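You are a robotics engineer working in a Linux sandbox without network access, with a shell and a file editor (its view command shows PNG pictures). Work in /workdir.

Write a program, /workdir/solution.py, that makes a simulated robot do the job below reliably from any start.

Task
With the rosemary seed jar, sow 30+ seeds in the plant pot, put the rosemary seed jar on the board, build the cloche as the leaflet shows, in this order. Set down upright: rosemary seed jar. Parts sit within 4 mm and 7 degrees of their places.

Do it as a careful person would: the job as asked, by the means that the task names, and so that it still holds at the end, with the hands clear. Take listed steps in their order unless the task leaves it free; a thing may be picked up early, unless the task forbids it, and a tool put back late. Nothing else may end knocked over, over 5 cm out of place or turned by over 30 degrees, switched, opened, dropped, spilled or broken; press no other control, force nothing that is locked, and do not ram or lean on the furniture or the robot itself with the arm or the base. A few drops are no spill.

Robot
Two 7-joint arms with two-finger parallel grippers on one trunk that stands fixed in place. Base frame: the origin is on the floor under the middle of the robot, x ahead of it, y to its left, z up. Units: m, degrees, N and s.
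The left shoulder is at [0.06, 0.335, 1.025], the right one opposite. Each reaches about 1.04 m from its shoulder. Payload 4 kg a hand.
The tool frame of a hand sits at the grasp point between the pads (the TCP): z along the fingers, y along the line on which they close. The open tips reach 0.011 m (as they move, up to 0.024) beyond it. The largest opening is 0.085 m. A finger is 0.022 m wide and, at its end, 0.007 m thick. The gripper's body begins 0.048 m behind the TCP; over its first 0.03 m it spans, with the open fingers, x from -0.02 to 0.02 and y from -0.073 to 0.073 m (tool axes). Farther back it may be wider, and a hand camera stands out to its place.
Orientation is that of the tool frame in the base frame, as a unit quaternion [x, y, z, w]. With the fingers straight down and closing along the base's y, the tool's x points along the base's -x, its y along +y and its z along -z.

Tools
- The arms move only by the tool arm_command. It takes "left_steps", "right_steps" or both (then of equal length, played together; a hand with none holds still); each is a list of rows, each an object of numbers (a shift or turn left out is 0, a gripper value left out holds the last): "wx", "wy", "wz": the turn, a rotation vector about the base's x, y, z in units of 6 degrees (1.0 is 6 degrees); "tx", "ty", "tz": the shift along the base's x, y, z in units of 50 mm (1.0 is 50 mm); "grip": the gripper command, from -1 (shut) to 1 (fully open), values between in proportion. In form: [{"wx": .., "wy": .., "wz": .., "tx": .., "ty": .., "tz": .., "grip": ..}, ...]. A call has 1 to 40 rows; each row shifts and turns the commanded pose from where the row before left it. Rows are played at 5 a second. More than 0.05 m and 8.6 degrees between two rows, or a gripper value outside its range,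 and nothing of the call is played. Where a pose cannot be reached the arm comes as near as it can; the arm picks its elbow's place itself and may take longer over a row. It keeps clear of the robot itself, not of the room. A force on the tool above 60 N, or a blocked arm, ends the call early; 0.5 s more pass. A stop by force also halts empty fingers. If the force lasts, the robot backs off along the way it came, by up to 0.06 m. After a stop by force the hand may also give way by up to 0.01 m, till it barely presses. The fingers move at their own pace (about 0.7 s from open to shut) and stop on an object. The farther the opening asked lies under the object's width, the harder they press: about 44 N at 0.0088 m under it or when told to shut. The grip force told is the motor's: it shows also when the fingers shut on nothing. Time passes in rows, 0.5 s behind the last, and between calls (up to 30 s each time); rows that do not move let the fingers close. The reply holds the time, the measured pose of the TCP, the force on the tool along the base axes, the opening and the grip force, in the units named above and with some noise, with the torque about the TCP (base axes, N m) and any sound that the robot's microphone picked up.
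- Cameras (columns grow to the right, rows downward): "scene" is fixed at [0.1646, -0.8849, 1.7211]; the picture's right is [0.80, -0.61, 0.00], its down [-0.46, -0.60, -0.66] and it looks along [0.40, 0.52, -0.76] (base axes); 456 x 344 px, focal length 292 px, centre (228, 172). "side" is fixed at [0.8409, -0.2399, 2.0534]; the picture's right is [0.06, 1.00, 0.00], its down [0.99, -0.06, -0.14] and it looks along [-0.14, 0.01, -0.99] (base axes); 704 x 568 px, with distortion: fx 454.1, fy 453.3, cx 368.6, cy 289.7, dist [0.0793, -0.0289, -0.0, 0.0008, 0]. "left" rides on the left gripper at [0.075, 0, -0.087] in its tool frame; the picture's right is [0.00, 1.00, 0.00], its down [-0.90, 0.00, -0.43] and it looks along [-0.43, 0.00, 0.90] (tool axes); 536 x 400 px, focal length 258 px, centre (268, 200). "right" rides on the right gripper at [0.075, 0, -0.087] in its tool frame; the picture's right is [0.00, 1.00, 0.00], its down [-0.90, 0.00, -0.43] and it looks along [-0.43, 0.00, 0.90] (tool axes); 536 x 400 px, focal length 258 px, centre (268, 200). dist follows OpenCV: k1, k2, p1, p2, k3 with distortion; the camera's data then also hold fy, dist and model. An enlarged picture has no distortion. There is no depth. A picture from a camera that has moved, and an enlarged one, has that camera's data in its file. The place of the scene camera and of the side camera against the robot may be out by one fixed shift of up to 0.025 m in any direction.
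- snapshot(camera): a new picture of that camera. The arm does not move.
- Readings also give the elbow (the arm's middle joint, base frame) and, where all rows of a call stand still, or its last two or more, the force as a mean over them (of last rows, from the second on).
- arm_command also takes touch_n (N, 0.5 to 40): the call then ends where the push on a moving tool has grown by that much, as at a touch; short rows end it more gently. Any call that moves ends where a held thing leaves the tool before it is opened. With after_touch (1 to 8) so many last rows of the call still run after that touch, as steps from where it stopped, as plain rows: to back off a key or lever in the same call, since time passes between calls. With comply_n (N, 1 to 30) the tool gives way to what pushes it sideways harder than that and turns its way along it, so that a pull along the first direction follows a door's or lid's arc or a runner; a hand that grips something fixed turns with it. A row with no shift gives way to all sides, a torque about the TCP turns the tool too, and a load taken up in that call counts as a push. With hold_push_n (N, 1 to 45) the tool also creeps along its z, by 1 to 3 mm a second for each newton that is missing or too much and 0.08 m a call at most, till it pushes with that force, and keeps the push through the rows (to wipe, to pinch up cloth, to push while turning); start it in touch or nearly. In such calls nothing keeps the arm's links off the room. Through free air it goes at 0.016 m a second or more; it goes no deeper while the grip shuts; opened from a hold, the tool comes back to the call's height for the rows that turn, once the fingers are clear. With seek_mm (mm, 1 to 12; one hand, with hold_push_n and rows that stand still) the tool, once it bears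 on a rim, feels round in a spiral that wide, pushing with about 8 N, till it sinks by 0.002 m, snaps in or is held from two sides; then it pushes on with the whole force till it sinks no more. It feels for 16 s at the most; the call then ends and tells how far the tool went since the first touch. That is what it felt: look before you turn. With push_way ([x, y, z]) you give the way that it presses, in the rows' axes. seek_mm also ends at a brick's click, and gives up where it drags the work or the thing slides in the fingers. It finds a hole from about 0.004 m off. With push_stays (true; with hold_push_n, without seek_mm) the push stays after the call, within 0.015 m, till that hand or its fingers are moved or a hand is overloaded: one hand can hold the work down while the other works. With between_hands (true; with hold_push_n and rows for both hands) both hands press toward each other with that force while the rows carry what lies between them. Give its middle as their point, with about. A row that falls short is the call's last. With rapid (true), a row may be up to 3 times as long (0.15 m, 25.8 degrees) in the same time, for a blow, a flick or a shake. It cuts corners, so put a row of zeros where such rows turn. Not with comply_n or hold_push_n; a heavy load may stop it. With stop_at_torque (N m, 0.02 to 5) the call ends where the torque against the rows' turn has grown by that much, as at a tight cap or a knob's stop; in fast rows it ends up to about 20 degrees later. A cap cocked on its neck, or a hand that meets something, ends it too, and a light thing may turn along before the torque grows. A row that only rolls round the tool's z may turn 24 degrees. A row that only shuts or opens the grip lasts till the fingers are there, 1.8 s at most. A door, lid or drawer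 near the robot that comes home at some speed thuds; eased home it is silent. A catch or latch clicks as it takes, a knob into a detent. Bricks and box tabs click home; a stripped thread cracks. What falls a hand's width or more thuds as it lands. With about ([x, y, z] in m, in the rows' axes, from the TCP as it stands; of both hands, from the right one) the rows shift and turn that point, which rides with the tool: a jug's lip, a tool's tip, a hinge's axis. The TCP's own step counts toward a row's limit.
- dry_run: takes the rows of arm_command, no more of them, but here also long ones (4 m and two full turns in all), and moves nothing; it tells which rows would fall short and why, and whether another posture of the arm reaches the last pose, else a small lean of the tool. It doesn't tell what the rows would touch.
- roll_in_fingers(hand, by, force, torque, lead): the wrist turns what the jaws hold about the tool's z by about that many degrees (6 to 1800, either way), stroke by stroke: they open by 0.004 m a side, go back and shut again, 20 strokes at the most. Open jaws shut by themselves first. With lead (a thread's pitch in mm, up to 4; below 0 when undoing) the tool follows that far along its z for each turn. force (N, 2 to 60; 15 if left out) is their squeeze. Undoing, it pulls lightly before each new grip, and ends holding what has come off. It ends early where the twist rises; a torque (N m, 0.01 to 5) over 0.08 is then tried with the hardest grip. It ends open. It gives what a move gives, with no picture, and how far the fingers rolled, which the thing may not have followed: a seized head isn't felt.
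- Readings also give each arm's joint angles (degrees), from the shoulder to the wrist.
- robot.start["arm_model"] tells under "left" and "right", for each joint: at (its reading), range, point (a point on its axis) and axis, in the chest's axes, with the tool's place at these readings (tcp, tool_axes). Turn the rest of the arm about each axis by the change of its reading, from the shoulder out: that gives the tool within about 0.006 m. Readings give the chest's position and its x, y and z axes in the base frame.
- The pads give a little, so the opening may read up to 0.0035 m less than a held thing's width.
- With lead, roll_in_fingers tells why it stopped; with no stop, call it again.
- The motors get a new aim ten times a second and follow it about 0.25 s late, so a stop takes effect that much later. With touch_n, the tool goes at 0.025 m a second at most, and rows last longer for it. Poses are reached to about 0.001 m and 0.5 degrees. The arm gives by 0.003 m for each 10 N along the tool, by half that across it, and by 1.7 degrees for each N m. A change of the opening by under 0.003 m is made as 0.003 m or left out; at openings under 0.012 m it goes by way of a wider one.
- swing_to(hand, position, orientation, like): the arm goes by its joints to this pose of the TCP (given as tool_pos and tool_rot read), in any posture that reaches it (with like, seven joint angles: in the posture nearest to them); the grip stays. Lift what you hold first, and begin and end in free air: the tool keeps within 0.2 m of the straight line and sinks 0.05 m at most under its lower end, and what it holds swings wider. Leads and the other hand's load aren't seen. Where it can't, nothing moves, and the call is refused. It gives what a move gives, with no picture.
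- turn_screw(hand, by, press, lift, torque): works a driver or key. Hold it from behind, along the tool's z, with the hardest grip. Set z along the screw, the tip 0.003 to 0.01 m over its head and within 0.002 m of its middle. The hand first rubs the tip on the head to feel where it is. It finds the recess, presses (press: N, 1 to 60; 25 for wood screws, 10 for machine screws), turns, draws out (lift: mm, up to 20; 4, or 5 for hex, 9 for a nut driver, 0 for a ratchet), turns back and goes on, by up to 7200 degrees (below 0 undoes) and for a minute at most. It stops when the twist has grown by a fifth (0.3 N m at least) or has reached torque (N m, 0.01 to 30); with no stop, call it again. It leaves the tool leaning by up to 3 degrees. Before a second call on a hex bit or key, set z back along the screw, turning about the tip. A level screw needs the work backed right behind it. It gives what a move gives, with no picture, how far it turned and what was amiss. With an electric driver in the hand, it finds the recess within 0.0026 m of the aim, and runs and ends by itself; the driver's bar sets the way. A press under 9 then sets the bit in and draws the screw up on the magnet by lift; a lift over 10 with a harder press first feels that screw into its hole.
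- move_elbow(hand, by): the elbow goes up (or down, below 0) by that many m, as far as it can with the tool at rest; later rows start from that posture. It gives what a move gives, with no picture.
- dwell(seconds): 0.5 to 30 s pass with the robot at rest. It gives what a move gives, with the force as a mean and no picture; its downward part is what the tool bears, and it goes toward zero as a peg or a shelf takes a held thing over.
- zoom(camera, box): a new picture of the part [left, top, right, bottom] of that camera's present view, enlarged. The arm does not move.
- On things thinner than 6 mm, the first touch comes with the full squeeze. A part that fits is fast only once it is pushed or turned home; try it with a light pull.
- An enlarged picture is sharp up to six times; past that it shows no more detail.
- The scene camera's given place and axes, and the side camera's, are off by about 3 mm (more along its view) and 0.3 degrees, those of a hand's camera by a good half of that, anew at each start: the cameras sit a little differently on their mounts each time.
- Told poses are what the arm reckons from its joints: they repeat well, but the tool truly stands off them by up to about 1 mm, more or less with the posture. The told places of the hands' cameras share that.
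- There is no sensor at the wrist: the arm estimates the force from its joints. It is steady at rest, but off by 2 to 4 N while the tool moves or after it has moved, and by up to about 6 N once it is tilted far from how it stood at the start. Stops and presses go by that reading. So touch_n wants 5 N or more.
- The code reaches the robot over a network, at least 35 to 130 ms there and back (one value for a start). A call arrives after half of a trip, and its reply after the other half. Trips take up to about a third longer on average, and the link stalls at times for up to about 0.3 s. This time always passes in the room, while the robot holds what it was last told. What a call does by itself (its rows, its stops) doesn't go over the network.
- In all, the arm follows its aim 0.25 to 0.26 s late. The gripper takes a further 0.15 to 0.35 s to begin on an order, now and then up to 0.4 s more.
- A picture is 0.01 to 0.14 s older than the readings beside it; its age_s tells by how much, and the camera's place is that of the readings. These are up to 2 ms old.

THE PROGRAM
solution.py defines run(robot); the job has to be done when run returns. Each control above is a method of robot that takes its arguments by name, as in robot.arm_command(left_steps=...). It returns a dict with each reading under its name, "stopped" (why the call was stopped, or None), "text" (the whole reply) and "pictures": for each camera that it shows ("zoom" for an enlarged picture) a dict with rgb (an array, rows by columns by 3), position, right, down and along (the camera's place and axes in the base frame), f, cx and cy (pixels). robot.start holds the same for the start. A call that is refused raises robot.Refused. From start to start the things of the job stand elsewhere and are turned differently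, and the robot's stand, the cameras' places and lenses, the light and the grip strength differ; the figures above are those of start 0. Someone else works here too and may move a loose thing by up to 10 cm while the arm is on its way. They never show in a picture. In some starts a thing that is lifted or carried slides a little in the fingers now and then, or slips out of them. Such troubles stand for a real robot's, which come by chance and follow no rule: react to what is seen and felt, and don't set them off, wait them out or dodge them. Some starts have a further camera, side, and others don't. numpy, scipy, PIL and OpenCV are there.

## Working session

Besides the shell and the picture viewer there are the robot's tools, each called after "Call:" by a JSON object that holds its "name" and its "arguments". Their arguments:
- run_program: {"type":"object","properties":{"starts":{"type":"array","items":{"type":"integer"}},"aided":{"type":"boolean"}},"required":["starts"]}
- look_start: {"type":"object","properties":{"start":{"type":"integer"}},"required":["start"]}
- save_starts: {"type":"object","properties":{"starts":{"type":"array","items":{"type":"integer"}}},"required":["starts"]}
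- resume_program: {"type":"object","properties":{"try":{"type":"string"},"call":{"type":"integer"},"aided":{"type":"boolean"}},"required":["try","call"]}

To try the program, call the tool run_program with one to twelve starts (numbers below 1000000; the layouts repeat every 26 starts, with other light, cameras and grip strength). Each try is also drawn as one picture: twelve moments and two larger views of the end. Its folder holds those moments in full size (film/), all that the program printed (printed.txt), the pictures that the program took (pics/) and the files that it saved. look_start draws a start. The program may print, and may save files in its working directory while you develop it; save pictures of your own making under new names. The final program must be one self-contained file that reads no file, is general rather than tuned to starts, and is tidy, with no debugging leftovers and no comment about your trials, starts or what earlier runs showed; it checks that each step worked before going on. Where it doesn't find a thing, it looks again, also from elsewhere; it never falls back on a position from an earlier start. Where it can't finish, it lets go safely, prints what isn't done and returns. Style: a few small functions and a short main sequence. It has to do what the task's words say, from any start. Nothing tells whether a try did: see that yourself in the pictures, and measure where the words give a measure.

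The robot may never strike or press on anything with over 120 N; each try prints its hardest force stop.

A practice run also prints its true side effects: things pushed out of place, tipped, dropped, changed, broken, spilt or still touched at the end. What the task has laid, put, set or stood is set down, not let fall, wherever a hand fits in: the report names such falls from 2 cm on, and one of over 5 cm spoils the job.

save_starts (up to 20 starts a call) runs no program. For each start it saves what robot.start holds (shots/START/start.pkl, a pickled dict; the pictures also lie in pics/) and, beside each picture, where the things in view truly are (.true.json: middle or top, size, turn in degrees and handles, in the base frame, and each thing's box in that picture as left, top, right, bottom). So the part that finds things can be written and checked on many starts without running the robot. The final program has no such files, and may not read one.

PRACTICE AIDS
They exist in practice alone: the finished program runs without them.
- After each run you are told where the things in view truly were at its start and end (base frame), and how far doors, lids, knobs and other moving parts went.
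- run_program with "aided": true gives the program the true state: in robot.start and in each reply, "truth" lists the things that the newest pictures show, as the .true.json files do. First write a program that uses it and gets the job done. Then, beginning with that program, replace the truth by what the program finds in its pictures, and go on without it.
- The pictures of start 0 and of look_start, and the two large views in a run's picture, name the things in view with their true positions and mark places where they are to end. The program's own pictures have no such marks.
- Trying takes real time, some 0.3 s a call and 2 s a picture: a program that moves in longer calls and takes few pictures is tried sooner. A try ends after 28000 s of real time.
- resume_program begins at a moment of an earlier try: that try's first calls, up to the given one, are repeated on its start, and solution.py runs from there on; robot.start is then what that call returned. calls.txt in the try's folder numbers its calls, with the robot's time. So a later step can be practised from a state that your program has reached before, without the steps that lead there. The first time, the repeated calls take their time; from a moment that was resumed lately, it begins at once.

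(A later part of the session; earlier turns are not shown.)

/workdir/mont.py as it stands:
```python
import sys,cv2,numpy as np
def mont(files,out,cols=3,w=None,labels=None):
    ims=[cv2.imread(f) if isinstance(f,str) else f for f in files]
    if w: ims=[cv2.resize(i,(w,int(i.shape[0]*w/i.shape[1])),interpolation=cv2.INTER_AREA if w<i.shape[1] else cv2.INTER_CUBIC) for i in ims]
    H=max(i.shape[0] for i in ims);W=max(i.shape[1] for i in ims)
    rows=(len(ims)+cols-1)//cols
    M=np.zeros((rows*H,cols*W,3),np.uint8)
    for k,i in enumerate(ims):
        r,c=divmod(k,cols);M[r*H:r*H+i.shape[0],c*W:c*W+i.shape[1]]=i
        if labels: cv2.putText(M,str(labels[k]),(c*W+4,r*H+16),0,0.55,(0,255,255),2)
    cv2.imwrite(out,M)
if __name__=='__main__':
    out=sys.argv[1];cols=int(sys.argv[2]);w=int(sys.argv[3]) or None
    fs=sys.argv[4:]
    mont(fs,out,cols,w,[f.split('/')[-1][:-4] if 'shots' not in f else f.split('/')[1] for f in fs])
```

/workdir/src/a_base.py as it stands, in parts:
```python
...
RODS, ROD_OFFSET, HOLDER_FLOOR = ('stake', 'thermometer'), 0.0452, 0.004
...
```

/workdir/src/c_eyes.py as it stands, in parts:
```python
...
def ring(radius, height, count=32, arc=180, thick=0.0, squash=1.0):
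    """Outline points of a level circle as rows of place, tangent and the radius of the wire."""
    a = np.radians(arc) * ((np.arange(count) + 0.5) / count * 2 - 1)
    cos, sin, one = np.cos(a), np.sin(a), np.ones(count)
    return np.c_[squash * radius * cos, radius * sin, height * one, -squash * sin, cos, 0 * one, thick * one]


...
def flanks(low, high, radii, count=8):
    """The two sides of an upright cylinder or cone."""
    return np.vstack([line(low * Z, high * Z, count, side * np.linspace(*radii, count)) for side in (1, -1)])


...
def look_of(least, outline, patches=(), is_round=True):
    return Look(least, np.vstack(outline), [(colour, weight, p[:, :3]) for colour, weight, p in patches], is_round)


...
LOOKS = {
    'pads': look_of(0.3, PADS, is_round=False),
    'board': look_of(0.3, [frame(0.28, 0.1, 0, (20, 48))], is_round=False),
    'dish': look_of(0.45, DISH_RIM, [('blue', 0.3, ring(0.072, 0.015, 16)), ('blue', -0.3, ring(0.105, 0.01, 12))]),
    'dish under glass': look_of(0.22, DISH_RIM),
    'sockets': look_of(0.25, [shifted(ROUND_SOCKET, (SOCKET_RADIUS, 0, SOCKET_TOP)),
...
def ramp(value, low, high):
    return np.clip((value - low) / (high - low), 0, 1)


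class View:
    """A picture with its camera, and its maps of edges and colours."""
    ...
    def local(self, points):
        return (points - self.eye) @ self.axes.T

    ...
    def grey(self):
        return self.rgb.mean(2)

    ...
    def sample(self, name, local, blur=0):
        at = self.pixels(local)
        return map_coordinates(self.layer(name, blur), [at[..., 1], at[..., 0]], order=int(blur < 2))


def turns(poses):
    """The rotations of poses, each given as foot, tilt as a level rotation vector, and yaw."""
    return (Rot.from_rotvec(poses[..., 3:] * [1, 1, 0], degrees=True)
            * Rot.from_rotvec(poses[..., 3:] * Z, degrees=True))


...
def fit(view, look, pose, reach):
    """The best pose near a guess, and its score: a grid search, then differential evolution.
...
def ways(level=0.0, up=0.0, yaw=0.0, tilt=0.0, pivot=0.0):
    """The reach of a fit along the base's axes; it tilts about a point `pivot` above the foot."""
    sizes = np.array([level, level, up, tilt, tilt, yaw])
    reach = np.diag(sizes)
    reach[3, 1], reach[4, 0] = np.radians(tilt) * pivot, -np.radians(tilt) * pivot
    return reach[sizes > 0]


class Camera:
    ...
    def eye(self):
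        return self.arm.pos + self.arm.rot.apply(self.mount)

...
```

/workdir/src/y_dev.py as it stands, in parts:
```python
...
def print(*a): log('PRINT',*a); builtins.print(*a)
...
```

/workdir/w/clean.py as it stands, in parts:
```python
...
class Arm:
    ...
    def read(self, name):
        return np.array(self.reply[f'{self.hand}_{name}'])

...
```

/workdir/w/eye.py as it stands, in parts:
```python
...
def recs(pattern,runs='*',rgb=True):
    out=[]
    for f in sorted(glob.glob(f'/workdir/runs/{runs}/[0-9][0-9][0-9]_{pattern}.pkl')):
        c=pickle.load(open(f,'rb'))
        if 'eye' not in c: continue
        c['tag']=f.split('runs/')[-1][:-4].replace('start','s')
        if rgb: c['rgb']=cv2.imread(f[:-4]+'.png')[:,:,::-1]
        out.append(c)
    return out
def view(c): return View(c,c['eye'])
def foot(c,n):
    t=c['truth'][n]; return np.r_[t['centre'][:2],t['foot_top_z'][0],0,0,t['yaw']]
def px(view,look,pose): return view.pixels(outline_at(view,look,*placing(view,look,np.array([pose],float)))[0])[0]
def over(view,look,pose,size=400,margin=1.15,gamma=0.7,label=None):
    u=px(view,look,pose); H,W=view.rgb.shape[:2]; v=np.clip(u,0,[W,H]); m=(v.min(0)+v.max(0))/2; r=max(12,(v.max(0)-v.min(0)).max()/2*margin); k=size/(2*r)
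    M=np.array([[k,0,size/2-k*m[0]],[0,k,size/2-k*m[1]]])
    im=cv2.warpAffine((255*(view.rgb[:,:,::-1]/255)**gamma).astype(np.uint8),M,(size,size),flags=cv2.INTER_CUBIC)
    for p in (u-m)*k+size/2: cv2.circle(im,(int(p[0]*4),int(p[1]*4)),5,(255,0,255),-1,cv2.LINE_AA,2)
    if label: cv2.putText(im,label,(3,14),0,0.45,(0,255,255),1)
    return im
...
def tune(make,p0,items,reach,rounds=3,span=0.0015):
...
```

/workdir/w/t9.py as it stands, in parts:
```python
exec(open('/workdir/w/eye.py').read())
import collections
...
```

```bash
cd /workdir; cat > w/show.py <<'E'
exec(open('/workdir/w/eye.py').read())
ims=[]; size=int(sys.argv[2])
for a in sys.argv[3:]:
    run,n=a.split('/'); r,s=run.split('s')
    for c in recs('*',f'{r}_start{s}',False):
        if c['tag'].split('/')[1].startswith(n):
            c['rgb']=cv2.imread('/workdir/runs/'+c['tag'].replace('_s','_start',1)+'.png')[:,:,::-1]
            v=view(c); im=cv2.resize((255*(v.rgb[:,:,::-1]/255)**0.8).astype(np.uint8),None,fx=size/v.rgb.shape[1],fy=size/v.rgb.shape[1],interpolation=cv2.INTER_AREA)
            if c['name'] in LOOKS:
                for p in px(v,LOOKS[c['name']],c['pose'])*size/v.rgb.shape[1]: cv2.circle(im,(int(p[0]*4),int(p[1]*4)),4,(255,0,255),-1,cv2.LINE_AA,2)
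            cv2.putText(im,c['tag'][4:],(3,14),0,0.45,(0,255,255),1); ims.append(im)
mont(ims,'/workdir/w/o.png',int(sys.argv[1]))
E
python w/show.py 3 500 020s36/052 020s36/053 020s36/054 020s36/055 020s28/057 020s28/074 020s28/080 020s33/040 020s33/041; grep -h 'lower' runs/020_*/log.txt | grep 'foot 0.9' | cut -c1-100; grep -h 'left the tool' runs/020_*/log.txt | cut -c1-120
```

```text
  419 c255 lower (False, 'foot 0.9859 aim 0.9684', [-0.9, 3.0, 21.2])
  388 c254 lower (False, 'foot 0.9843 aim 0.9687', [-2.1, 2.6, 17.9])
  451 c270 lower (False, 'foot 0.9854 aim 0.9690', [-1.1, 1.4, 20.3])
  423 c250 lower (False, 'foot 0.9791 aim 0.9678', [-2.5, 3.7, 14.6])
  373 c245 lower (False, 'foot 0.9847 aim 0.9688', [-1.5, 1.4, 17.8])
  401 c245 lower (False, 'foot 0.9886 aim 0.9690', [-4.1, 1.9, 19.7])
  492 c317 lower (False, 'foot 0.9811 aim 0.9688', [-0.9, 1.6, 16.2])
  403 c244 lower (False, 'foot 0.9862 aim 0.9683', [-4.0, 3.9, 21.1])
  394 c242 lower (False, 'foot 0.9837 aim 0.9691', [-1.0, 1.2, 19.2])
  162 c94 stop: stopped in row 1 (left hand): the held thing left the tool;  F [0.1, -1.9, 2.9] w 0.0851 []
  166 c96 stop: stopped in row 3 (left hand): the held thing left the tool;  F [1.3, -1.5, 0.0] w 0.0773 []
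  180 c98 stop: stopped in row 1 (right hand): the held thing left the tool; F [0.4, -0.9, -0.7] w 0.0852 []
  233 c139 stop: stopped in row 5 (right hand): the held thing left the tool; F [-0.1, 0.3, 2.6] w 0.0 []
  209 c121 stop: stopped in row 9 (right hand): the held thing left the tool; F [2.2, -3.5, 2.0] w 0.076 []
  189 c102 stop: stopped in row 12 (right hand): the held thing left the tool F [0.8, 1.6, -1.2] w 0.0776 []
  225 c133 stop: stopped in row 4 (right hand): the held thing left the tool; F [-2.3, -0.1, -0.2] w 0.0 ['head pan, til
  196 c112 stop: stopped in row 13 (left hand): the held thing left the tool; F [4.3, -3.5, 4.0] w 0.0772 []
```

View /workdir/w/o.png

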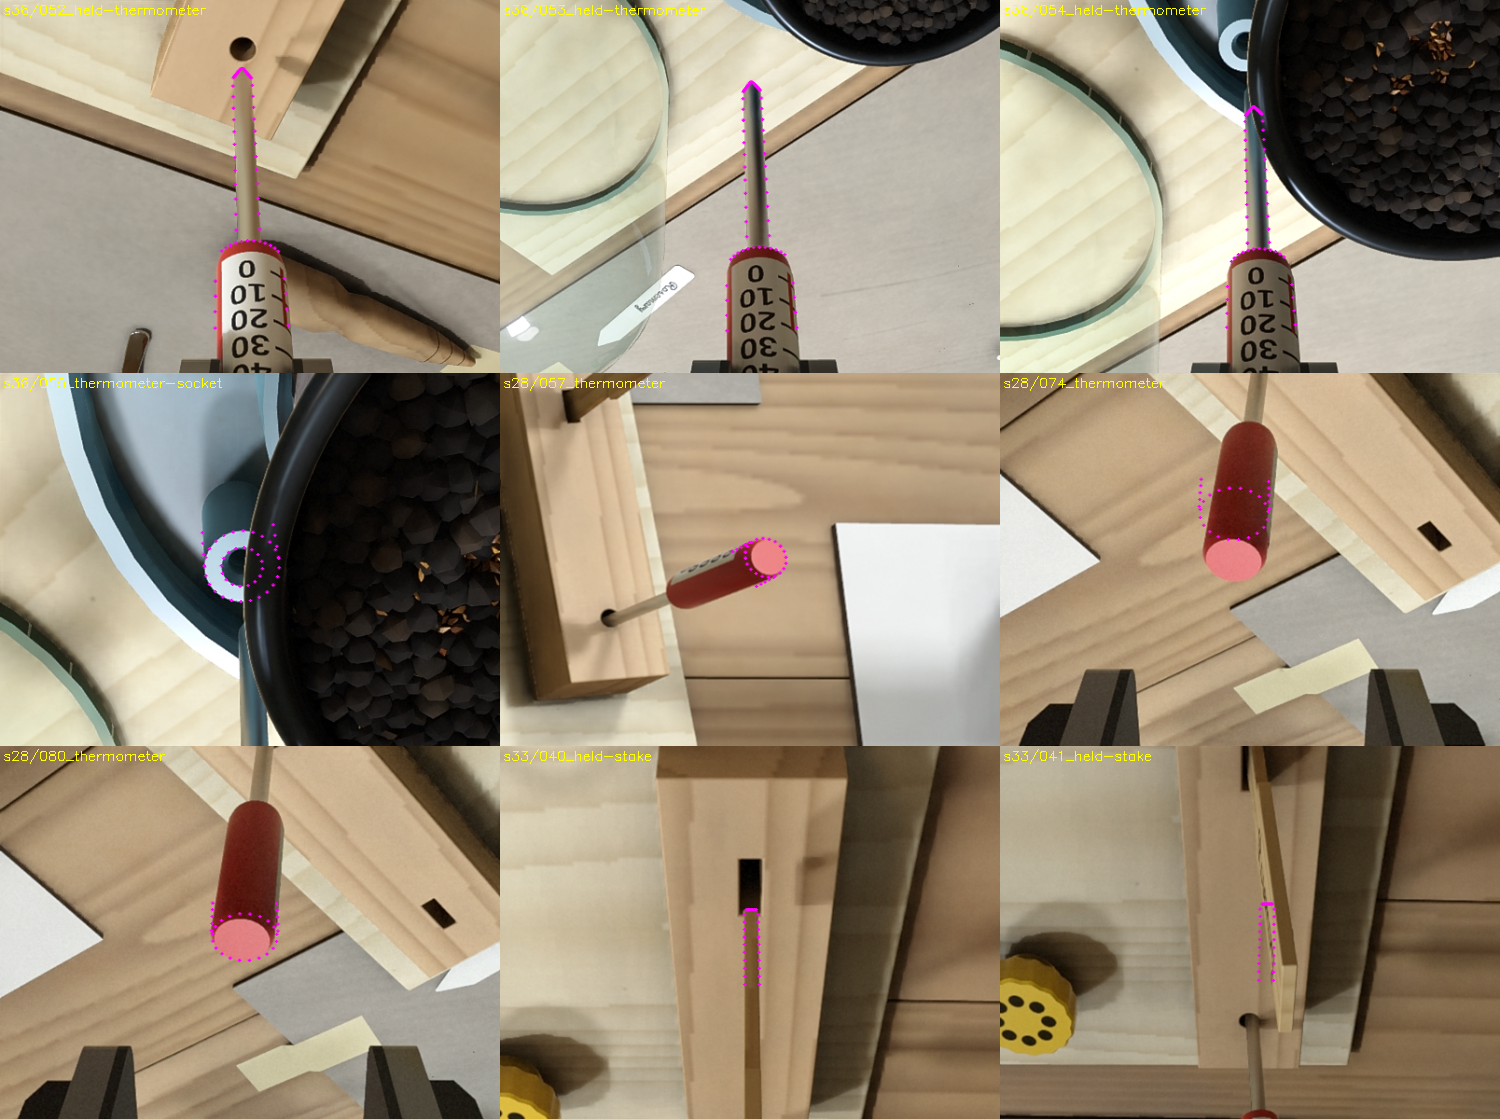

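```bash
cd /workdir; cat > w/t8.py <<'E'
exec(open('/workdir/w/eye.py').read())
ims=[]
for s in (26,33,35,36,37,30):
    c=[c for c in recs('pot',f'020_start{s}') if c['ctx']=='count_seeds'][0]
    ims.append(over(view(c),look_of(0,[ring(0.03,0.08,4)]),c['pose'],330,1.5,0.8,c['tag']))
for s in (26,33,35,36,37,30):
    c=[c for c in recs('jar',f'020_start{s}') if c['ctx']=='close_in'][1]
    ims.append(over(view(c),look_of(0,[ring(0.02,0.0,4),ring(0.02,0.03,4)]),c['pose'],330,1.3,0.8,c['tag']))
for s in (26,33,35,36,37,30):
    c=[c for c in recs('jar',f'020_start{s}') if c['ctx']=='sits'][0]
    ims.append(over(view(c),look_of(0,[ring(0.02,0.0,4),ring(0.02,0.03,4)]),c['pose'],330,1.3,0.8,c['tag']))
mont([cv2.resize(i,(260,260),interpolation=cv2.INTER_AREA) for i in ims],'w/o.png',6)
E
python w/t8.py
```

```text
(no output)
```

View /workdir/w/o.png

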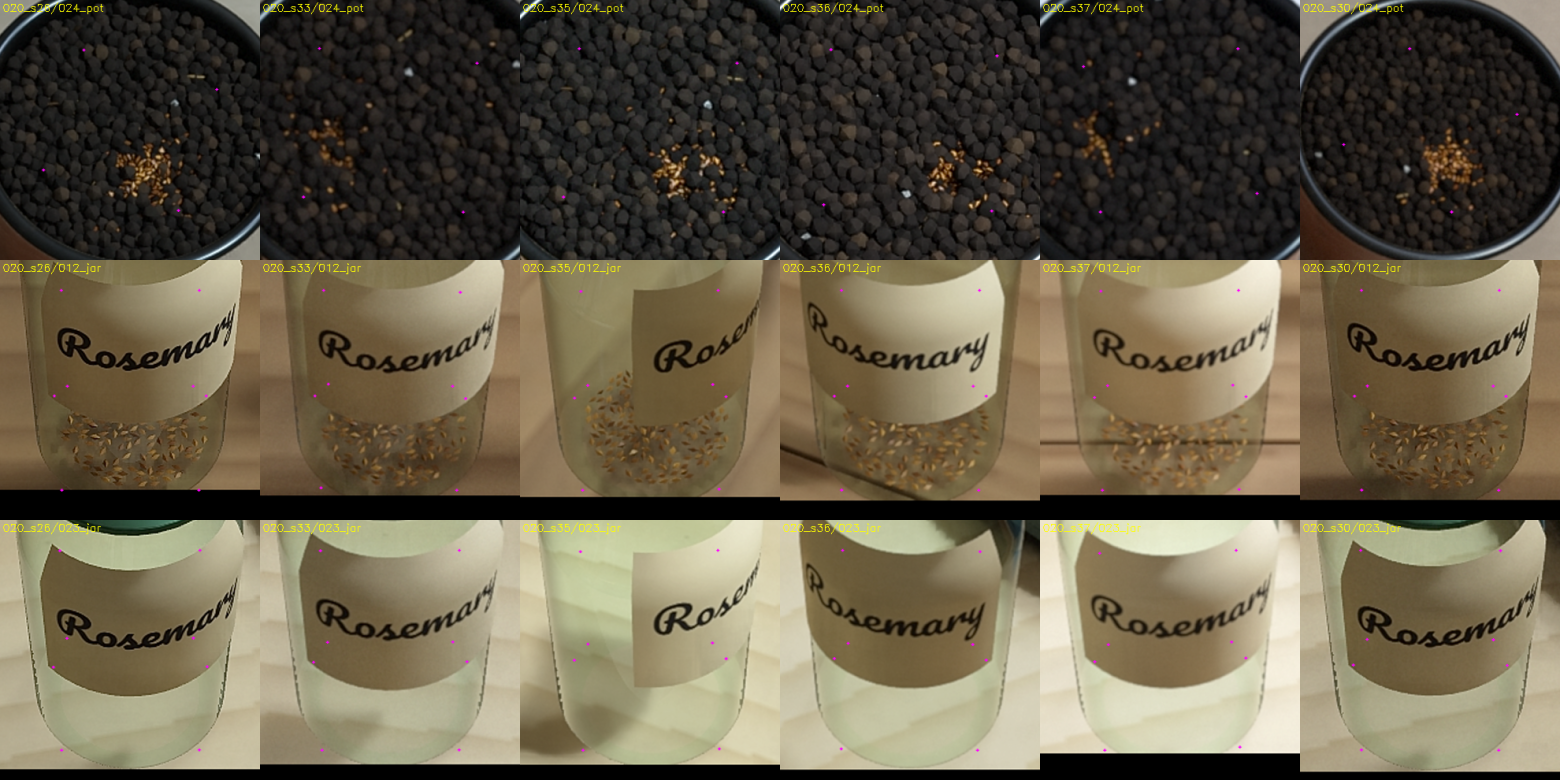

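```bash
cd /workdir; cat > w/t8.py <<'E'
exec(open('/workdir/w/eye.py').read())
res={}
for c in recs('pot','0[12][09]*'):
    if c['ctx'] not in('count_seeds','search') or not c['ok'] or 'pot' not in c['truth'] or c['truth']['pot']['tilt']>5: continue
    if c['ctx']=='search' and int(c['tag'].split('/')[1][:3])>12: continue
    v=view(c); p=foot(c,'pot')
    grid = np.array(list(itertools.product(np.arange(-0.04, 0.04, 0.0003), repeat=2)))
    soil = p[:3] + np.insert(grid[np.linalg.norm(grid, axis=1) < 0.038], 2, 0.078, axis=1)
    r,g=(v.sample(l,v.local(soil)) for l in('redness','grey')); m=np.median(g); r=r-np.median(r)
    res.setdefault(c['ctx'],[]).append([m]+[(r>a+b*m).sum()*0.09 for a,b in((0,.8),(6,.4),(8,.3),(10,.2),(12,.1),(10,.3),(14,0))])
for k,a in res.items(): a=np.array(a); print(k,len(a)); print(a.min(0)); print(np.median(a,0)); print(a.max(0))
# thermometer
R=[c for c in recs('thermometer','020*') if 'thermometer' in c['truth'] and c['truth']['thermometer']['tilt']<10 and np.hypot(*(c['guess'][:2]-c['truth']['thermometer']['centre'][:2]))<0.016]
for c in R[::6]:
    v=view(c); u=px(v,look_of(0,[ring(0.002,0.115,8)]),c['pose']).mean(0).astype(int)
    if 0<=u[1]<400 and 0<=u[0]<536: print(c['tag'],cv2.cvtColor(cv2.blur(v.rgb,(5,5))/255,cv2.COLOR_RGB2HSV)[u[1],u[0]],end='; ')
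items=[[view(c),c['pose'],c['pose']] for c in R if c['score']>0.8][::3]
print(len(items))
tune(lambda r,r2,h: look_of(0,[ring(r,0.115,20),flanks(0.105,h,(r2,r2),4)]),[0.006,0.007,0.113],items,ways(0.002),2)
E
python w/t8.py
```

```text
search 14
[11.67  0.    0.    0.    0.    0.    0.    0.  ]
[16.44  1.17  1.57  1.12  0.68  0.27  0.    0.04]
[23.22 13.77 10.62  8.73 10.71 11.34  3.42 12.78]
count_seeds 14
[13.16 57.24 68.67 63.99 60.48 56.25 50.22 53.19]
[ 15.87 166.54 168.97 163.98 158.94 155.61 146.52 152.28]
[ 22.97 236.43 238.95 235.26 231.48 226.62 217.08 222.93]
020_s26/005_thermometer [3.16 0.85 0.67]; 020_s27/005_thermometer [3.11 0.86 0.67]; 020_s28/006_thermometer [359.87   0.51   0.88]; 020_s28/085_thermometer [359.03   0.52   0.87]; 020_s29/005_thermometer [3.31 0.86 0.66]; 020_s30/005_thermometer [2.9  0.87 0.57]; 020_s31/005_thermometer [4.55 0.87 0.78]; 020_s32/005_thermometer [3.3  0.86 0.64]; 020_s33/005_thermometer [2.66 0.86 0.64]; 020_s34/005_thermometer [3.63 0.84 0.83]; 020_s35/005_thermometer [3.42 0.85 0.65]; 020_s36/005_thermometer [3.49 0.85 0.71]; 020_s37/045_thermometer [3.04 0.83 0.8 ]; 17
[  5.9   6.8 114.1] 0.57
[  5.8   6.8 114.1] 0.6
```

```bash
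cd /workdir; cat > w/stats.py <<'E'
exec(open('/workdir/w/eye.py').read())
G={}
for c in recs('*',sys.argv[1],False):
    if c['name']=='whole' or c['err'] is None: continue
    e=np.array(c['err']); good=np.hypot(*e[:2])<(0.013 if c['name'] in RODS else 0.007) and abs(e[2])<0.01
    G.setdefault((c['name'],c['ctx']),[]).append((good,c['score'],c['outline'],*(1000*e)))
for k,a in sorted(G.items(),key=str):
    a=np.array(a); g=a[a[:,0]>0]; b=a[a[:,0]==0]
    s='%-19s %-11s least %.2f'%(*k,LOOKS[k[0]].least if k[0] in LOOKS else 0)
    if len(g): s+=' n%3d min %.2f med %.2f (%.2f) xy %.1f/%.1f z %.1f..%.1f'%(len(g),g[:,1].min(),np.median(g[:,1]),g[:,2].min(),np.median(np.hypot(g[:,3],g[:,4])),np.hypot(g[:,3],g[:,4]).max(),g[:,5].min(),g[:,5].max())
    if len(b): s+='  BAD n%d max %.2f'%(len(b),b[:,1].max())
    print(s)
E
python w/stats.py '020*'
```

```text
board               None        least 0.30 n 12 min 0.67 med 0.73 (0.67) xy 1.6/4.1 z 0.0..0.0
dish under glass    None        least 0.22 n 10 min 0.24 med 0.29 (0.24) xy 0.9/2.2 z -0.9..0.2
dish                search      least 0.45 n 24 min 0.41 med 0.82 (0.32) xy 1.8/6.9 z 0.0..3.8  BAD n7 max 0.41
dish                watch       least 0.45 n 12 min 0.43 med 0.56 (0.31) xy 3.3/6.6 z 0.0..0.0
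dome                close_in    least 0.45 n 40 min 0.87 med 0.98 (0.64) xy 1.1/2.2 z -1.3..0.8
dome                inspect     least 0.45 n 30 min 0.56 med 0.73 (0.39) xy 1.1/1.9 z -2.2..1.2
dome                search      least 0.45 n 18 min 0.32 med 0.96 (0.19) xy 1.4/6.5 z -1.8..0.0  BAD n16 max 0.35
dome                sits        least 0.45 n 10 min 0.78 med 0.86 (0.48) xy 0.7/1.5 z -1.8..0.8
dome                None        least 0.45 n  9 min 0.50 med 0.56 (0.37) xy 0.4/1.1 z -1.2..0.1
held pot            inspect     least 0.35 n 51 min 0.43 med 0.80 (0.43) xy 1.1/5.8 z -3.8..8.1
held stake          inspect     least 0.40 n 36 min 0.93 med 1.13 (0.66) xy 0.8/2.0 z -1.5..1.2  BAD n9 max 0.83
held thermometer    inspect     least 0.30 n 34 min 0.53 med 0.67 (0.53) xy 2.4/4.2 z -2.9..6.2
holder              close_in    least 0.30 n 52 min 0.52 med 0.63 (0.52) xy 0.8/2.5 z -1.3..3.8
jar                 close_in    least 0.55 n 60 min 0.77 med 0.90 (0.58) xy 0.9/2.7 z -0.9..3.0
jar                 inspect     least 0.55 n 72 min 0.79 med 0.89 (0.56) xy 0.9/2.1 z -1.8..2.3
jar                 search      least 0.55 n 12 min 0.89 med 0.95 (0.68) xy 3.0/4.8 z 3.0..3.0
jar                 sits        least 0.55 n 13 min 0.85 med 0.91 (0.62) xy 0.9/2.0 z -2.0..0.8
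plug                close_in    least 0.55 n 48 min 0.64 med 0.78 (0.44) xy 0.7/1.8 z -1.3..0.6
plug                inspect     least 0.55 n 33 min 0.45 med 0.57 (0.42) xy 0.5/1.3 z -1.6..0.3
plug                search      least 0.55 n 14 min 0.79 med 0.88 (0.54) xy 1.4/3.2 z -1.0..0.0  BAD n20 max 0.50
plug                sits        least 0.55 n 10 min 0.53 med 0.73 (0.47) xy 0.6/1.6 z -0.9..1.0
pot                 close_in    least 0.85 n 60 min 1.06 med 1.31 (0.56) xy 0.7/4.9 z -3.2..2.4
pot                 count_seeds least 0.85 n 12 min 1.23 med 1.34 (0.73) xy 1.6/3.4 z -0.1..2.4
pot                 search      least 0.85 n 12 min 1.14 med 1.35 (0.64) xy 1.7/3.6 z 0.0..0.0
pot                 sits        least 0.85 n 12 min 0.87 med 1.34 (0.37) xy 0.6/4.4 z 0.1..6.0  BAD n1 max 0.63
pot                 None        least 0.85 n 12 min 1.13 med 1.22 (0.79) xy 0.6/1.4 z -0.1..2.4
sockets             None        least 0.25 n 21 min 0.34 med 0.65 (0.34) xy 1.2/3.0 z 0.0..3.8
stake socket        None        least 0.30 n 14 min 0.43 med 0.53 (0.43) xy 0.9/3.1 z -0.9..3.5
stake               sits        least 0.25 n 11 min 0.54 med 0.67 (0.54) xy 0.8/3.6 z -0.9..1.5  BAD n2 max 0.27
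thermometer socket  None        least 0.30 n 12 min 0.42 med 0.55 (0.42) xy 0.9/1.5 z -0.9..0.2
thermometer         close_in    least 0.65 n 45 min 0.59 med 0.85 (0.26) xy 2.6/7.5 z 0.1..2.5  BAD n6 max 0.64
thermometer         search      least 0.65 n 19 min 0.64 med 0.99 (0.39) xy 3.4/5.5 z -1.0..2.8  BAD n14 max 0.74
thermometer         sits        least 0.65 n 10 min 0.71 med 0.79 (0.32) xy 4.0/6.7 z -0.9..1.2  BAD n3 max 0.41
```

```bash
cd /workdir; grep -E 'held-pot|_pot .*|lower|PRINT|watch|_dish|stop' runs/020_start29/log.txt | cut -c1-130 | sed -n '12,30p'; for s in 26 27 28 30 31 32 33 34 35 36 37; do echo $s $(grep -E 'held-pot' runs/020_start$s/log.txt | tail -2 | cut -c28-130) $(grep -B1 "sits ('pot'" runs/020_start$s/log.txt | grep -o '[01]\.[0-9]*(.*' | head -1| cut -c1-60); done
```

```text
  189 c100   see 030_held-pot 0.81(0.81) d [1.7 -1.8 0.6] err [3.2 -2.7 -3.0] dyaw -8.3 tilt 0.9/0 w 76.0
  196 c104   see 031_held-pot 0.75(0.75) d [-1.0 2.5 -1.8] err [5.2 -2.1 1.8] dyaw -8.4 tilt 4.1/4 w 76.0
  198 c107   NOT 032_dish 0.43(0.35) d [0.3 1.4 0.0] err [1.3 2.2 0.0] 
  198 c112   NOT 034_dish 0.41(0.33) d [0.9 1.4 0.0] err [476.9 530.4 0.0] 
  198 c113   NOT 035_dish 0.41(0.32) d [1.2 -2.4 0.0] err [1.2 2.6 0.0] 
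  198 c114   NOT 036_dish 0.19(0.22) d [-1.3 -7.7 0.0] err [210.7 -586.7 0.0] 
  198 c115   NOT 037_dish 0.23(0.16) d [1.6 2.9 0.0] err [-10.4 35.9 0.0] 
  198 c116   see 038_held-pot 0.73(0.73) d [0.2 -0.5 -0.2] err [5.2 -2.4 -0.1] dyaw -7.9 tilt 0.4/1 w 76.0
  209 c121 stop: stopped in row 9 (right hand): the held thing left the tool; F [2.2, -3.5, 2.0] w 0.076 []
  209 c121 lower (True, 'foot 0.8365 aim 0.8300', [2.2, -3.5, 2.0])
  209 c122   see 039_held-pot 0.43(0.43) d [-5.3 0.5 -0.4] err [4.9 -3.1 8.1] dyaw -7.0 tilt 8.7/12 w 76.0
  213 c125   NOT 040_pot 0.63(0.13) d [12.0 -0.6 4.3] err [12.0 0.2 10.3] 
  235 c129   see 041_pot 0.87(0.37) d [3.9 -3.1 0.0] err [3.8 -2.3 6.0] 
  280 c159 lower (False, 'foot 0.8242 aim 0.8242', [-1.1, -2.1, -0.9])
  321 c193 stop: stopped in row 4 (left hand): the force on the tool changed  F [2.5, 1.3, -2.3] w 0.0136 []
  321 c193 lower (True, 'foot 0.8435 aim 0.8242', [2.5, 1.3, -2.3])
  330 c201 lower (False, 'foot 0.8251 aim 0.8242', [-0.5, -1.7, -1.4])
  378 c230   see 068_dish-under-glass 0.29(0.29) d [-0.8 1.0 0.0] err [-0.9 -0.2 0.2] 
  386 c234 lower (False, 'foot 0.8452 aim 0.8452', [1.7, -0.1, -0.8])
26 ot 0.76(0.76) d [-0.2 -0.3 -0.0] err [4.7 -1.6 -1.2] dyaw -1.1 tilt 0.2/1 w 77.2 ot 0.75(0.75) d [-0.7 0.2 1.5] err [3.5 -1.2 -2.0] dyaw -1.2 tilt 1.4/0 w 77.2 1.34(0.84) d [-3.3 2.0 1.5] err [-0.1 0.2 1.5]
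27 ot 0.74(0.74) d [0.1 0.0 -0.1] err [0.1 -0.1 0.8] dyaw -32.0 tilt 0.1/0 w 77.3 ot 0.74(0.74) d [2.4 -1.6 -2.3] err [3.8 -1.9 -2.9] dyaw -32.0 tilt 1.3/0 w 77.3 1.33(0.83) d [0.1 0.1 1.1] err [-0.7 -0.5 1.1]
28 ot 0.79(0.79) d [-0.1 -0.1 0.0] err [-1.8 0.7 1.5] dyaw -39.2 tilt 0.3/0 w 77.2 ot 0.80(0.80) d [-1.2 -1.8 6.2] err [-1.6 0.2 2.2] dyaw -39.2 tilt 1.0/1 w 76.8 1.09(0.59) d [-1.1 -1.3 2.0] err [-0.9 1.4 1.0]
30 ot 0.80(0.80) d [0.2 0.1 0.0] err [-0.2 0.3 0.3] dyaw -51.0 tilt 0.3/0 w 77.2 ot 0.80(0.80) d [-2.0 -0.1 4.2] err [-0.4 -0.1 1.7] dyaw -51.0 tilt 0.7/0 w 77.6 1.35(0.85) d [-0.2 0.2 1.1] err [0.3 -0.2 1.1]
31 ot 0.80(0.80) d [-0.3 -0.4 0.0] err [0.9 -0.6 1.2] dyaw 68.1 tilt 0.8/1 w 77.0 ot 0.77(0.77) d [0.1 0.3 4.3] err [0.4 -0.3 0.5] dyaw 68.2 tilt 0.1/0 w 77.0 1.34(0.84) d [-0.6 0.7 0.9] err [0.6 0.2 0.9]
32 ot 0.75(0.75) d [0.0 0.1 -0.0] err [0.1 -0.2 1.8] dyaw -20.2 tilt 0.2/1 w 77.2 ot 0.73(0.73) d [2.3 -1.6 -1.7] err [3.5 -2.0 -2.0] dyaw -20.3 tilt 2.1/0 w 77.2 1.34(0.84) d [1.1 -0.6 0.6] err [0.9 -0.9 0.6]
33 ot 0.79(0.79) d [0.1 -0.0 -0.1] err [0.2 -0.3 -0.2] dyaw -20.8 tilt 0.2/0 w 77.7 ot 0.80(0.80) d [-1.7 -0.5 2.5] err [0.1 -0.5 0.5] dyaw -20.8 tilt 0.5/0 w 77.7 1.34(0.84) d [0.4 -1.4 0.1] err [0.6 -0.4 0.1]
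34 ot 0.81(0.81) d [-0.1 -0.3 0.0] err [1.0 -0.3 0.0] dyaw 78.3 tilt 0.3/1 w 76.0 ot 0.80(0.80) d [0.1 0.4 0.3] err [0.5 0.1 0.0] dyaw 79.2 tilt 0.7/0 w 76.0 1.26(0.76) d [-0.2 -0.4 0.4] err [0.1 0.2 0.4]
35 ot 0.84(0.84) d [-1.0 0.4 -0.2] err [-0.1 -0.3 2.3] dyaw 7.9 tilt 0.9/1 w 77.2 ot 0.85(0.85) d [-1.4 0.1 3.1] err [-1.2 0.2 1.1] dyaw 7.9 tilt 0.6/0 w 77.2 1.30(0.80) d [1.4 -0.1 0.6] err [0.2 -0.4 0.6]
36 ot 0.73(0.73) d [0.0 0.2 -0.0] err [4.5 1.9 -1.6] dyaw -36.2 tilt 0.2/1 w 76.6 ot 0.74(0.74) d [-1.1 -0.1 0.2] err [3.7 2.0 -3.8] dyaw -36.1 tilt 1.5/0 w 77.3 1.35(0.85) d [-2.8 -1.6 0.1] err [-0.2 0.2 0.1]
37 ot 0.83(0.83) d [-0.0 0.1 0.0] err [0.3 0.2 1.3] dyaw 84.2 tilt 0.3/0 w 77.2 ot 0.85(0.85) d [-1.9 -0.3 4.8] err [0.2 -0.3 1.2] dyaw 84.3 tilt 1.2/0 w 77.2 1.37(0.87) d [1.1 -0.1 0.3] err [1.5 -0.0 0.3]
```

```bash
cd /workdir; grep -h held-pot runs/020_start{26,36}/log.txt | cut -c1-120; python w/show.py 3 520 020s29/030 020s29/038 020s29/039 020s36/032 020s34/031 020s26/031
```

```text
  190 c99   see 030_held-pot 0.80(0.80) d [0.8 0.1 -1.1] err [-0.3 0.3 1.2] dyaw -0.9 tilt 0.1/0 w 77.2
  196 c103   see 031_held-pot 0.76(0.76) d [3.7 -2.0 -3.7] err [4.4 -1.1 -2.4] dyaw -1.2 tilt 1.0/0 w 77.2
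  200 c109   see 033_held-pot 0.76(0.76) d [-0.2 -0.3 -0.0] err [4.7 -1.6 -1.2] dyaw -1.1 tilt 0.2/1 w 77.2
  207 c113   see 034_held-pot 0.75(0.75) d [-0.7 0.2 1.5] err [3.5 -1.2 -2.0] dyaw -1.2 tilt 1.4/0 w 77.2
  163 c96   see 030_held-pot 0.78(0.78) d [4.1 -0.3 -3.9] err [4.2 0.9 -3.4] dyaw -35.9 tilt 1.8/0 w 77.3
  169 c100   see 031_held-pot 0.73(0.73) d [0.2 0.2 -0.3] err [4.0 1.4 -1.7] dyaw -36.2 tilt 0.3/2 w 76.6
  172 c110   see 036_held-pot 0.73(0.73) d [0.0 0.2 -0.0] err [4.5 1.9 -1.6] dyaw -36.2 tilt 0.2/1 w 76.6
  181 c116   see 037_held-pot 0.74(0.74) d [-1.1 -0.1 0.2] err [3.7 2.0 -3.8] dyaw -36.1 tilt 1.5/0 w 77.3
```

View /workdir/w/o.png

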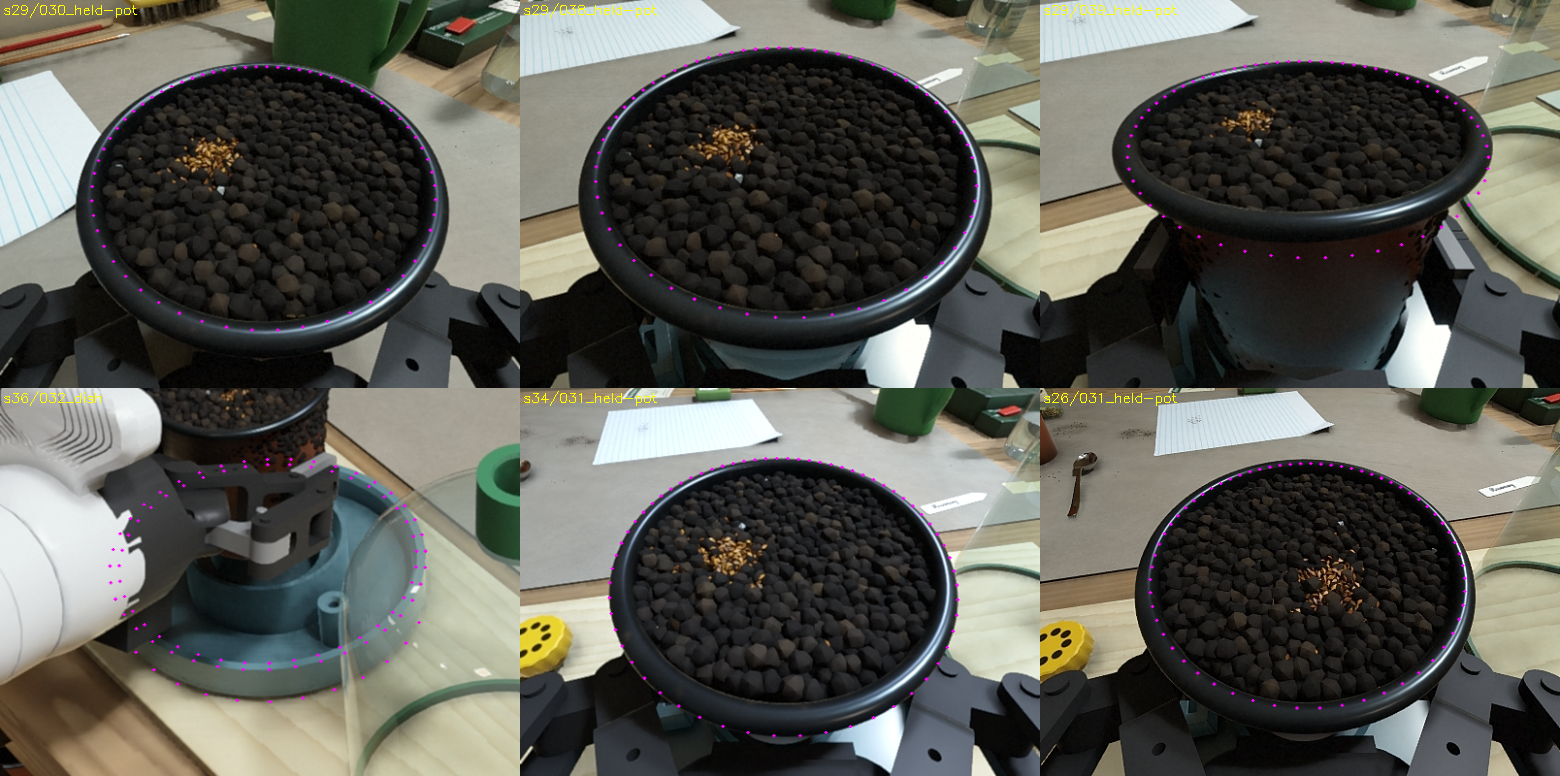

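```bash
cd /workdir; cat > w/t10.py <<'E'
exec(open('/workdir/w/eye.py').read())
View.dark=lambda self: ramp(self.grey(),80,50)
def test(R,look,label):
    E=[];S=[]
    for c in R:
        v=view(c); g=c['guess'].copy(); t=c['truth']['pot']
        u=px(v,look,g); ins=((u>0)&(u<v.rgb.shape[1::-1])).all(1); lk=look._replace(outline=look.outline[ins])
        p,s=fit(v,lk,g,c['reach']); e=1000*(p[:3]+0.0425*turns(p).apply(Z)-t['centre']); E.append(e); S.append(s)
    E=np.array(E); n=np.hypot(E[:,0],E[:,1]); print(label,'xy med %.1f p90 %.1f max %.1f n>2.5: %d/%d'%(np.median(n),np.percentile(n,90),n.max(),(n>2.5).sum(),len(n)),'mean',E.mean(0),'score %.2f %.2f'%(min(S),np.median(S)),[R[i]['tag'][4:11] for i in np.where(n>2.5)[0]][:8],flush=True)
R=[c for c in recs('held-pot','020*') if 'pot' in c['truth'] and c['truth']['pot']['tilt']<8]
rim=ring(0.0476,0.0819,64,thick=0.002,squash=0.94)
for w,r,h in((0.5,0.0511,0.0825),(1.0,0.0511,0.0825),(1.0,0.0508,0.083),(1.0,0.0515,0.082)):
    test(R,look_of(0,[rim],[('dark',-w,ring(r,h,32,squash=0.944))],False),f'held {w} {r} {h}')
R=[c for c in recs('pot','020*') if 'pot' in c['truth'] and c['truth']['pot']['tilt']<3 and c['ctx'] in('close_in','sits')]
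rim=ring(0.0476,0.0819,64,thick=0.002)
for w,r,h in((0,0.0511,0.0825),(0.5,0.0511,0.0825),(1.0,0.0511,0.0825)):
    test(R,look_of(0,[rim],[('dark',-w,ring(r,h,32))]),f'stand {w} {r} {h}')
E
python w/t10.py
```

```text
held 0.5 0.0511 0.0825 xy med 0.5 p90 1.7 max 4.7 n>2.5: 3/50 mean [ 0.19 -0.17  0.45] score 0.55 0.67 ['s29/038', 's31/030', 's31/031']
held 1.0 0.0511 0.0825 xy med 0.5 p90 1.6 max 4.9 n>2.5: 2/50 mean [ 0.14 -0.18  0.49] score 0.37 0.56 ['s31/030', 's31/031']
held 1.0 0.0508 0.083 xy med 0.5 p90 1.6 max 4.5 n>2.5: 2/50 mean [ 0.07 -0.17  0.49] score 0.37 0.58 ['s31/030', 's31/031']
held 1.0 0.0515 0.082 xy med 0.6 p90 1.7 max 6.3 n>2.5: 3/50 mean [ 0.4  -0.15  0.44] score 0.28 0.50 ['s31/030', 's31/031', 's36/037']
stand 0 0.0511 0.0825 xy med 0.7 p90 1.7 max 7.9 n>2.5: 3/71 mean [ 0.32 -0.1   0.02] score 0.56 0.82 ['s29/029', 's31/029', 's34/027']
stand 0.5 0.0511 0.0825 xy med 0.7 p90 1.7 max 5.4 n>2.5: 2/71 mean [ 0.16 -0.04  0.14] score 0.40 0.71 ['s28/042', 's31/029']
stand 1.0 0.0511 0.0825 xy med 0.7 p90 1.7 max 5.5 n>2.5: 2/71 mean [ 0.17 -0.05  0.16] score 0.27 0.60 ['s28/042', 's31/029']
```

```bash
cd /workdir; grep -h 'pot' runs/020_start31/log.txt | cut -c1-120 | sed -n '4,14p'; python w/show.py 3 520 020s31/028 020s31/029 020s31/030 020s29/029 020s34/027 020s28/042
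```

```text
  137 c82   see 025_pot 1.27(0.78) d [1.4 -0.1 0.0] err [0.5 -0.5 1.0] 
  140 c84   see 026_pot 1.29(0.79) d [-0.6 0.7 0.2] err [-0.1 0.2 1.3] 
  142 c86   see 027_pot 1.31(0.81) d [-0.0 -0.0 -0.0] err [-0.1 0.2 1.2] 
  144 c88   see 028_pot 1.30(0.80) d [0.1 -0.4 -0.1] err [-0.0 -0.2 1.1] 
  146 c90   see 029_pot 1.26(0.77) d [1.4 -2.7 -1.5] err [1.4 -2.9 -0.3] 
  151 c95   see 030_held-pot 0.83(0.83) d [1.1 -0.6 -1.9] err [1.9 -3.2 -2.1] dyaw 71.1 tilt 1.6/0 w 76.7
  155 c98   see 031_held-pot 0.84(0.84) d [2.0 -0.3 0.8] err [1.6 -2.7 -1.8] dyaw 70.1 tilt 1.0/0 w 76.7
  162 c102   see 032_held-pot 0.80(0.80) d [-5.9 0.3 -6.6] err [1.5 -1.1 5.4] dyaw 68.1 tilt 4.7/5 w 77.0
  165 c108   see 034_held-pot 0.80(0.80) d [-0.3 -0.4 0.0] err [0.9 -0.6 1.2] dyaw 68.1 tilt 0.8/1 w 77.0
  172 c113   see 035_held-pot 0.77(0.77) d [0.1 0.3 4.3] err [0.4 -0.3 0.5] dyaw 68.2 tilt 0.1/0 w 77.0
  176 c116   see 036_pot 1.34(0.84) d [-0.6 0.7 0.9] err [0.6 0.2 0.9] 
```

View /workdir/w/o.png

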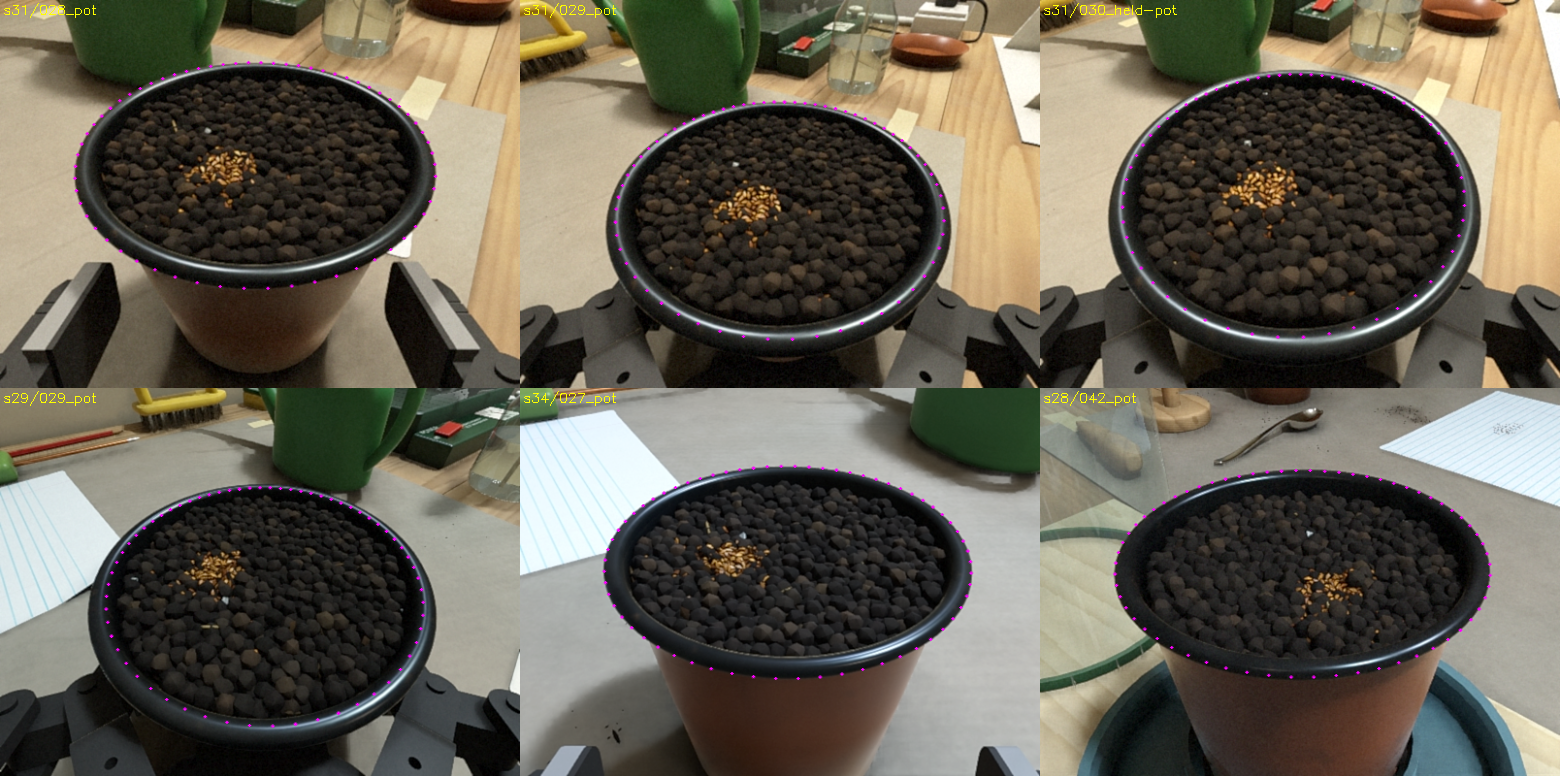

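```bash
cd /workdir; python - <<'E'
s=open('w/t10.py').read()
s=s[:s.index("for w,r,h in((0.5")]
s=s.replace("ramp(self.grey(),80,50)","ramp(cv2.morphologyEx(self.grey(),cv2.MORPH_OPEN,np.ones((11,11))),80,50)")
s+='''
for w,r,h in((0.5,0.0511,0.0825),(1.0,0.0508,0.083)):
    test(R,look_of(0,[rim],[('dark',-w,ring(r,h,32,squash=0.944)),('dark',w,ring(0.0476,0.082,32,squash=0.94))],False),f'held {w} {r} {h}')
R=[c for c in recs('pot','020*') if 'pot' in c['truth'] and c['truth']['pot']['tilt']<3 and c['ctx'] in('close_in','sits')]
rim=ring(0.0476,0.0819,64,thick=0.002)
for w,r,h in((0.5,0.0511,0.0825),(1.0,0.0508,0.083)):
    test(R,look_of(0,[rim],[('dark',-w,ring(r,h,32)),('dark',w,ring(0.0476,0.082,32))]),f'stand {w} {r} {h}')
'''
open('w/t10.py','w').write(s)
E
python w/t10.py
```

```text
held 0.5 0.0511 0.0825 xy med 0.5 p90 1.3 max 1.9 n>2.5: 0/50 mean [ 0.02 -0.01  0.64] score 1.05 1.15 []
held 1.0 0.0508 0.083 xy med 0.5 p90 1.3 max 1.9 n>2.5: 0/50 mean [-0.02 -0.01  0.65] score 1.37 1.56 []
stand 0.5 0.0511 0.0825 xy med 0.7 p90 1.6 max 2.8 n>2.5: 1/71 mean [0.13 0.03 0.2 ] score 0.90 1.21 ['s28/042']
stand 1.0 0.0508 0.083 xy med 0.7 p90 1.6 max 2.4 n>2.5: 0/71 mean [0.13 0.04 0.19] score 1.24 1.57 []
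```

```bash
cd /workdir; grep -h 'under' runs/020_start*/log.txt | cut -c1-100; python w/show.py 3 520 $(for s in 26 29 30 31 34 35; do echo 020s$s/$(grep -o '[0-9]*_dish-under' runs/020_start$s/log.txt | head -1 | cut -c1-3); done)
```

```text
  353 c216   see 062_dish-under-glass 0.27(0.27) d [-2.9 0.1 0.0] err [-0.7 0.3 -0.9] 
  322 c213   see 061_dish-under-glass 0.30(0.30) d [0.1 -0.2 0.0] err [0.2 0.1 -0.4] 
  378 c230   see 068_dish-under-glass 0.29(0.29) d [-0.8 1.0 0.0] err [-0.9 -0.2 0.2] 
  358 c211   see 061_dish-under-glass 0.32(0.32) d [0.7 -0.6 0.0] err [0.2 -0.0 0.0] 
  306 c204   see 061_dish-under-glass 0.29(0.29) d [0.8 1.0 0.0] err [-0.0 -0.5 -0.1] 
  335 c208   see 060_dish-under-glass 0.27(0.27) d [-1.2 1.7 0.0] err [-1.4 1.3 -0.4] 
  344 c212   see 062_dish-under-glass 0.31(0.31) d [-3.6 -0.7 0.0] err [-1.4 0.3 -0.4] 
  334 c205   see 060_dish-under-glass 0.29(0.29) d [1.5 1.3 0.0] err [-0.2 0.9 0.2] 
  329 c206   see 060_dish-under-glass 0.24(0.24) d [-0.8 0.3 0.0] err [-2.0 -1.0 -0.5] 
  334 c204   see 060_dish-under-glass 0.38(0.38) d [-1.4 -0.6 0.0] err [-1.9 -0.5 -0.1] 
```

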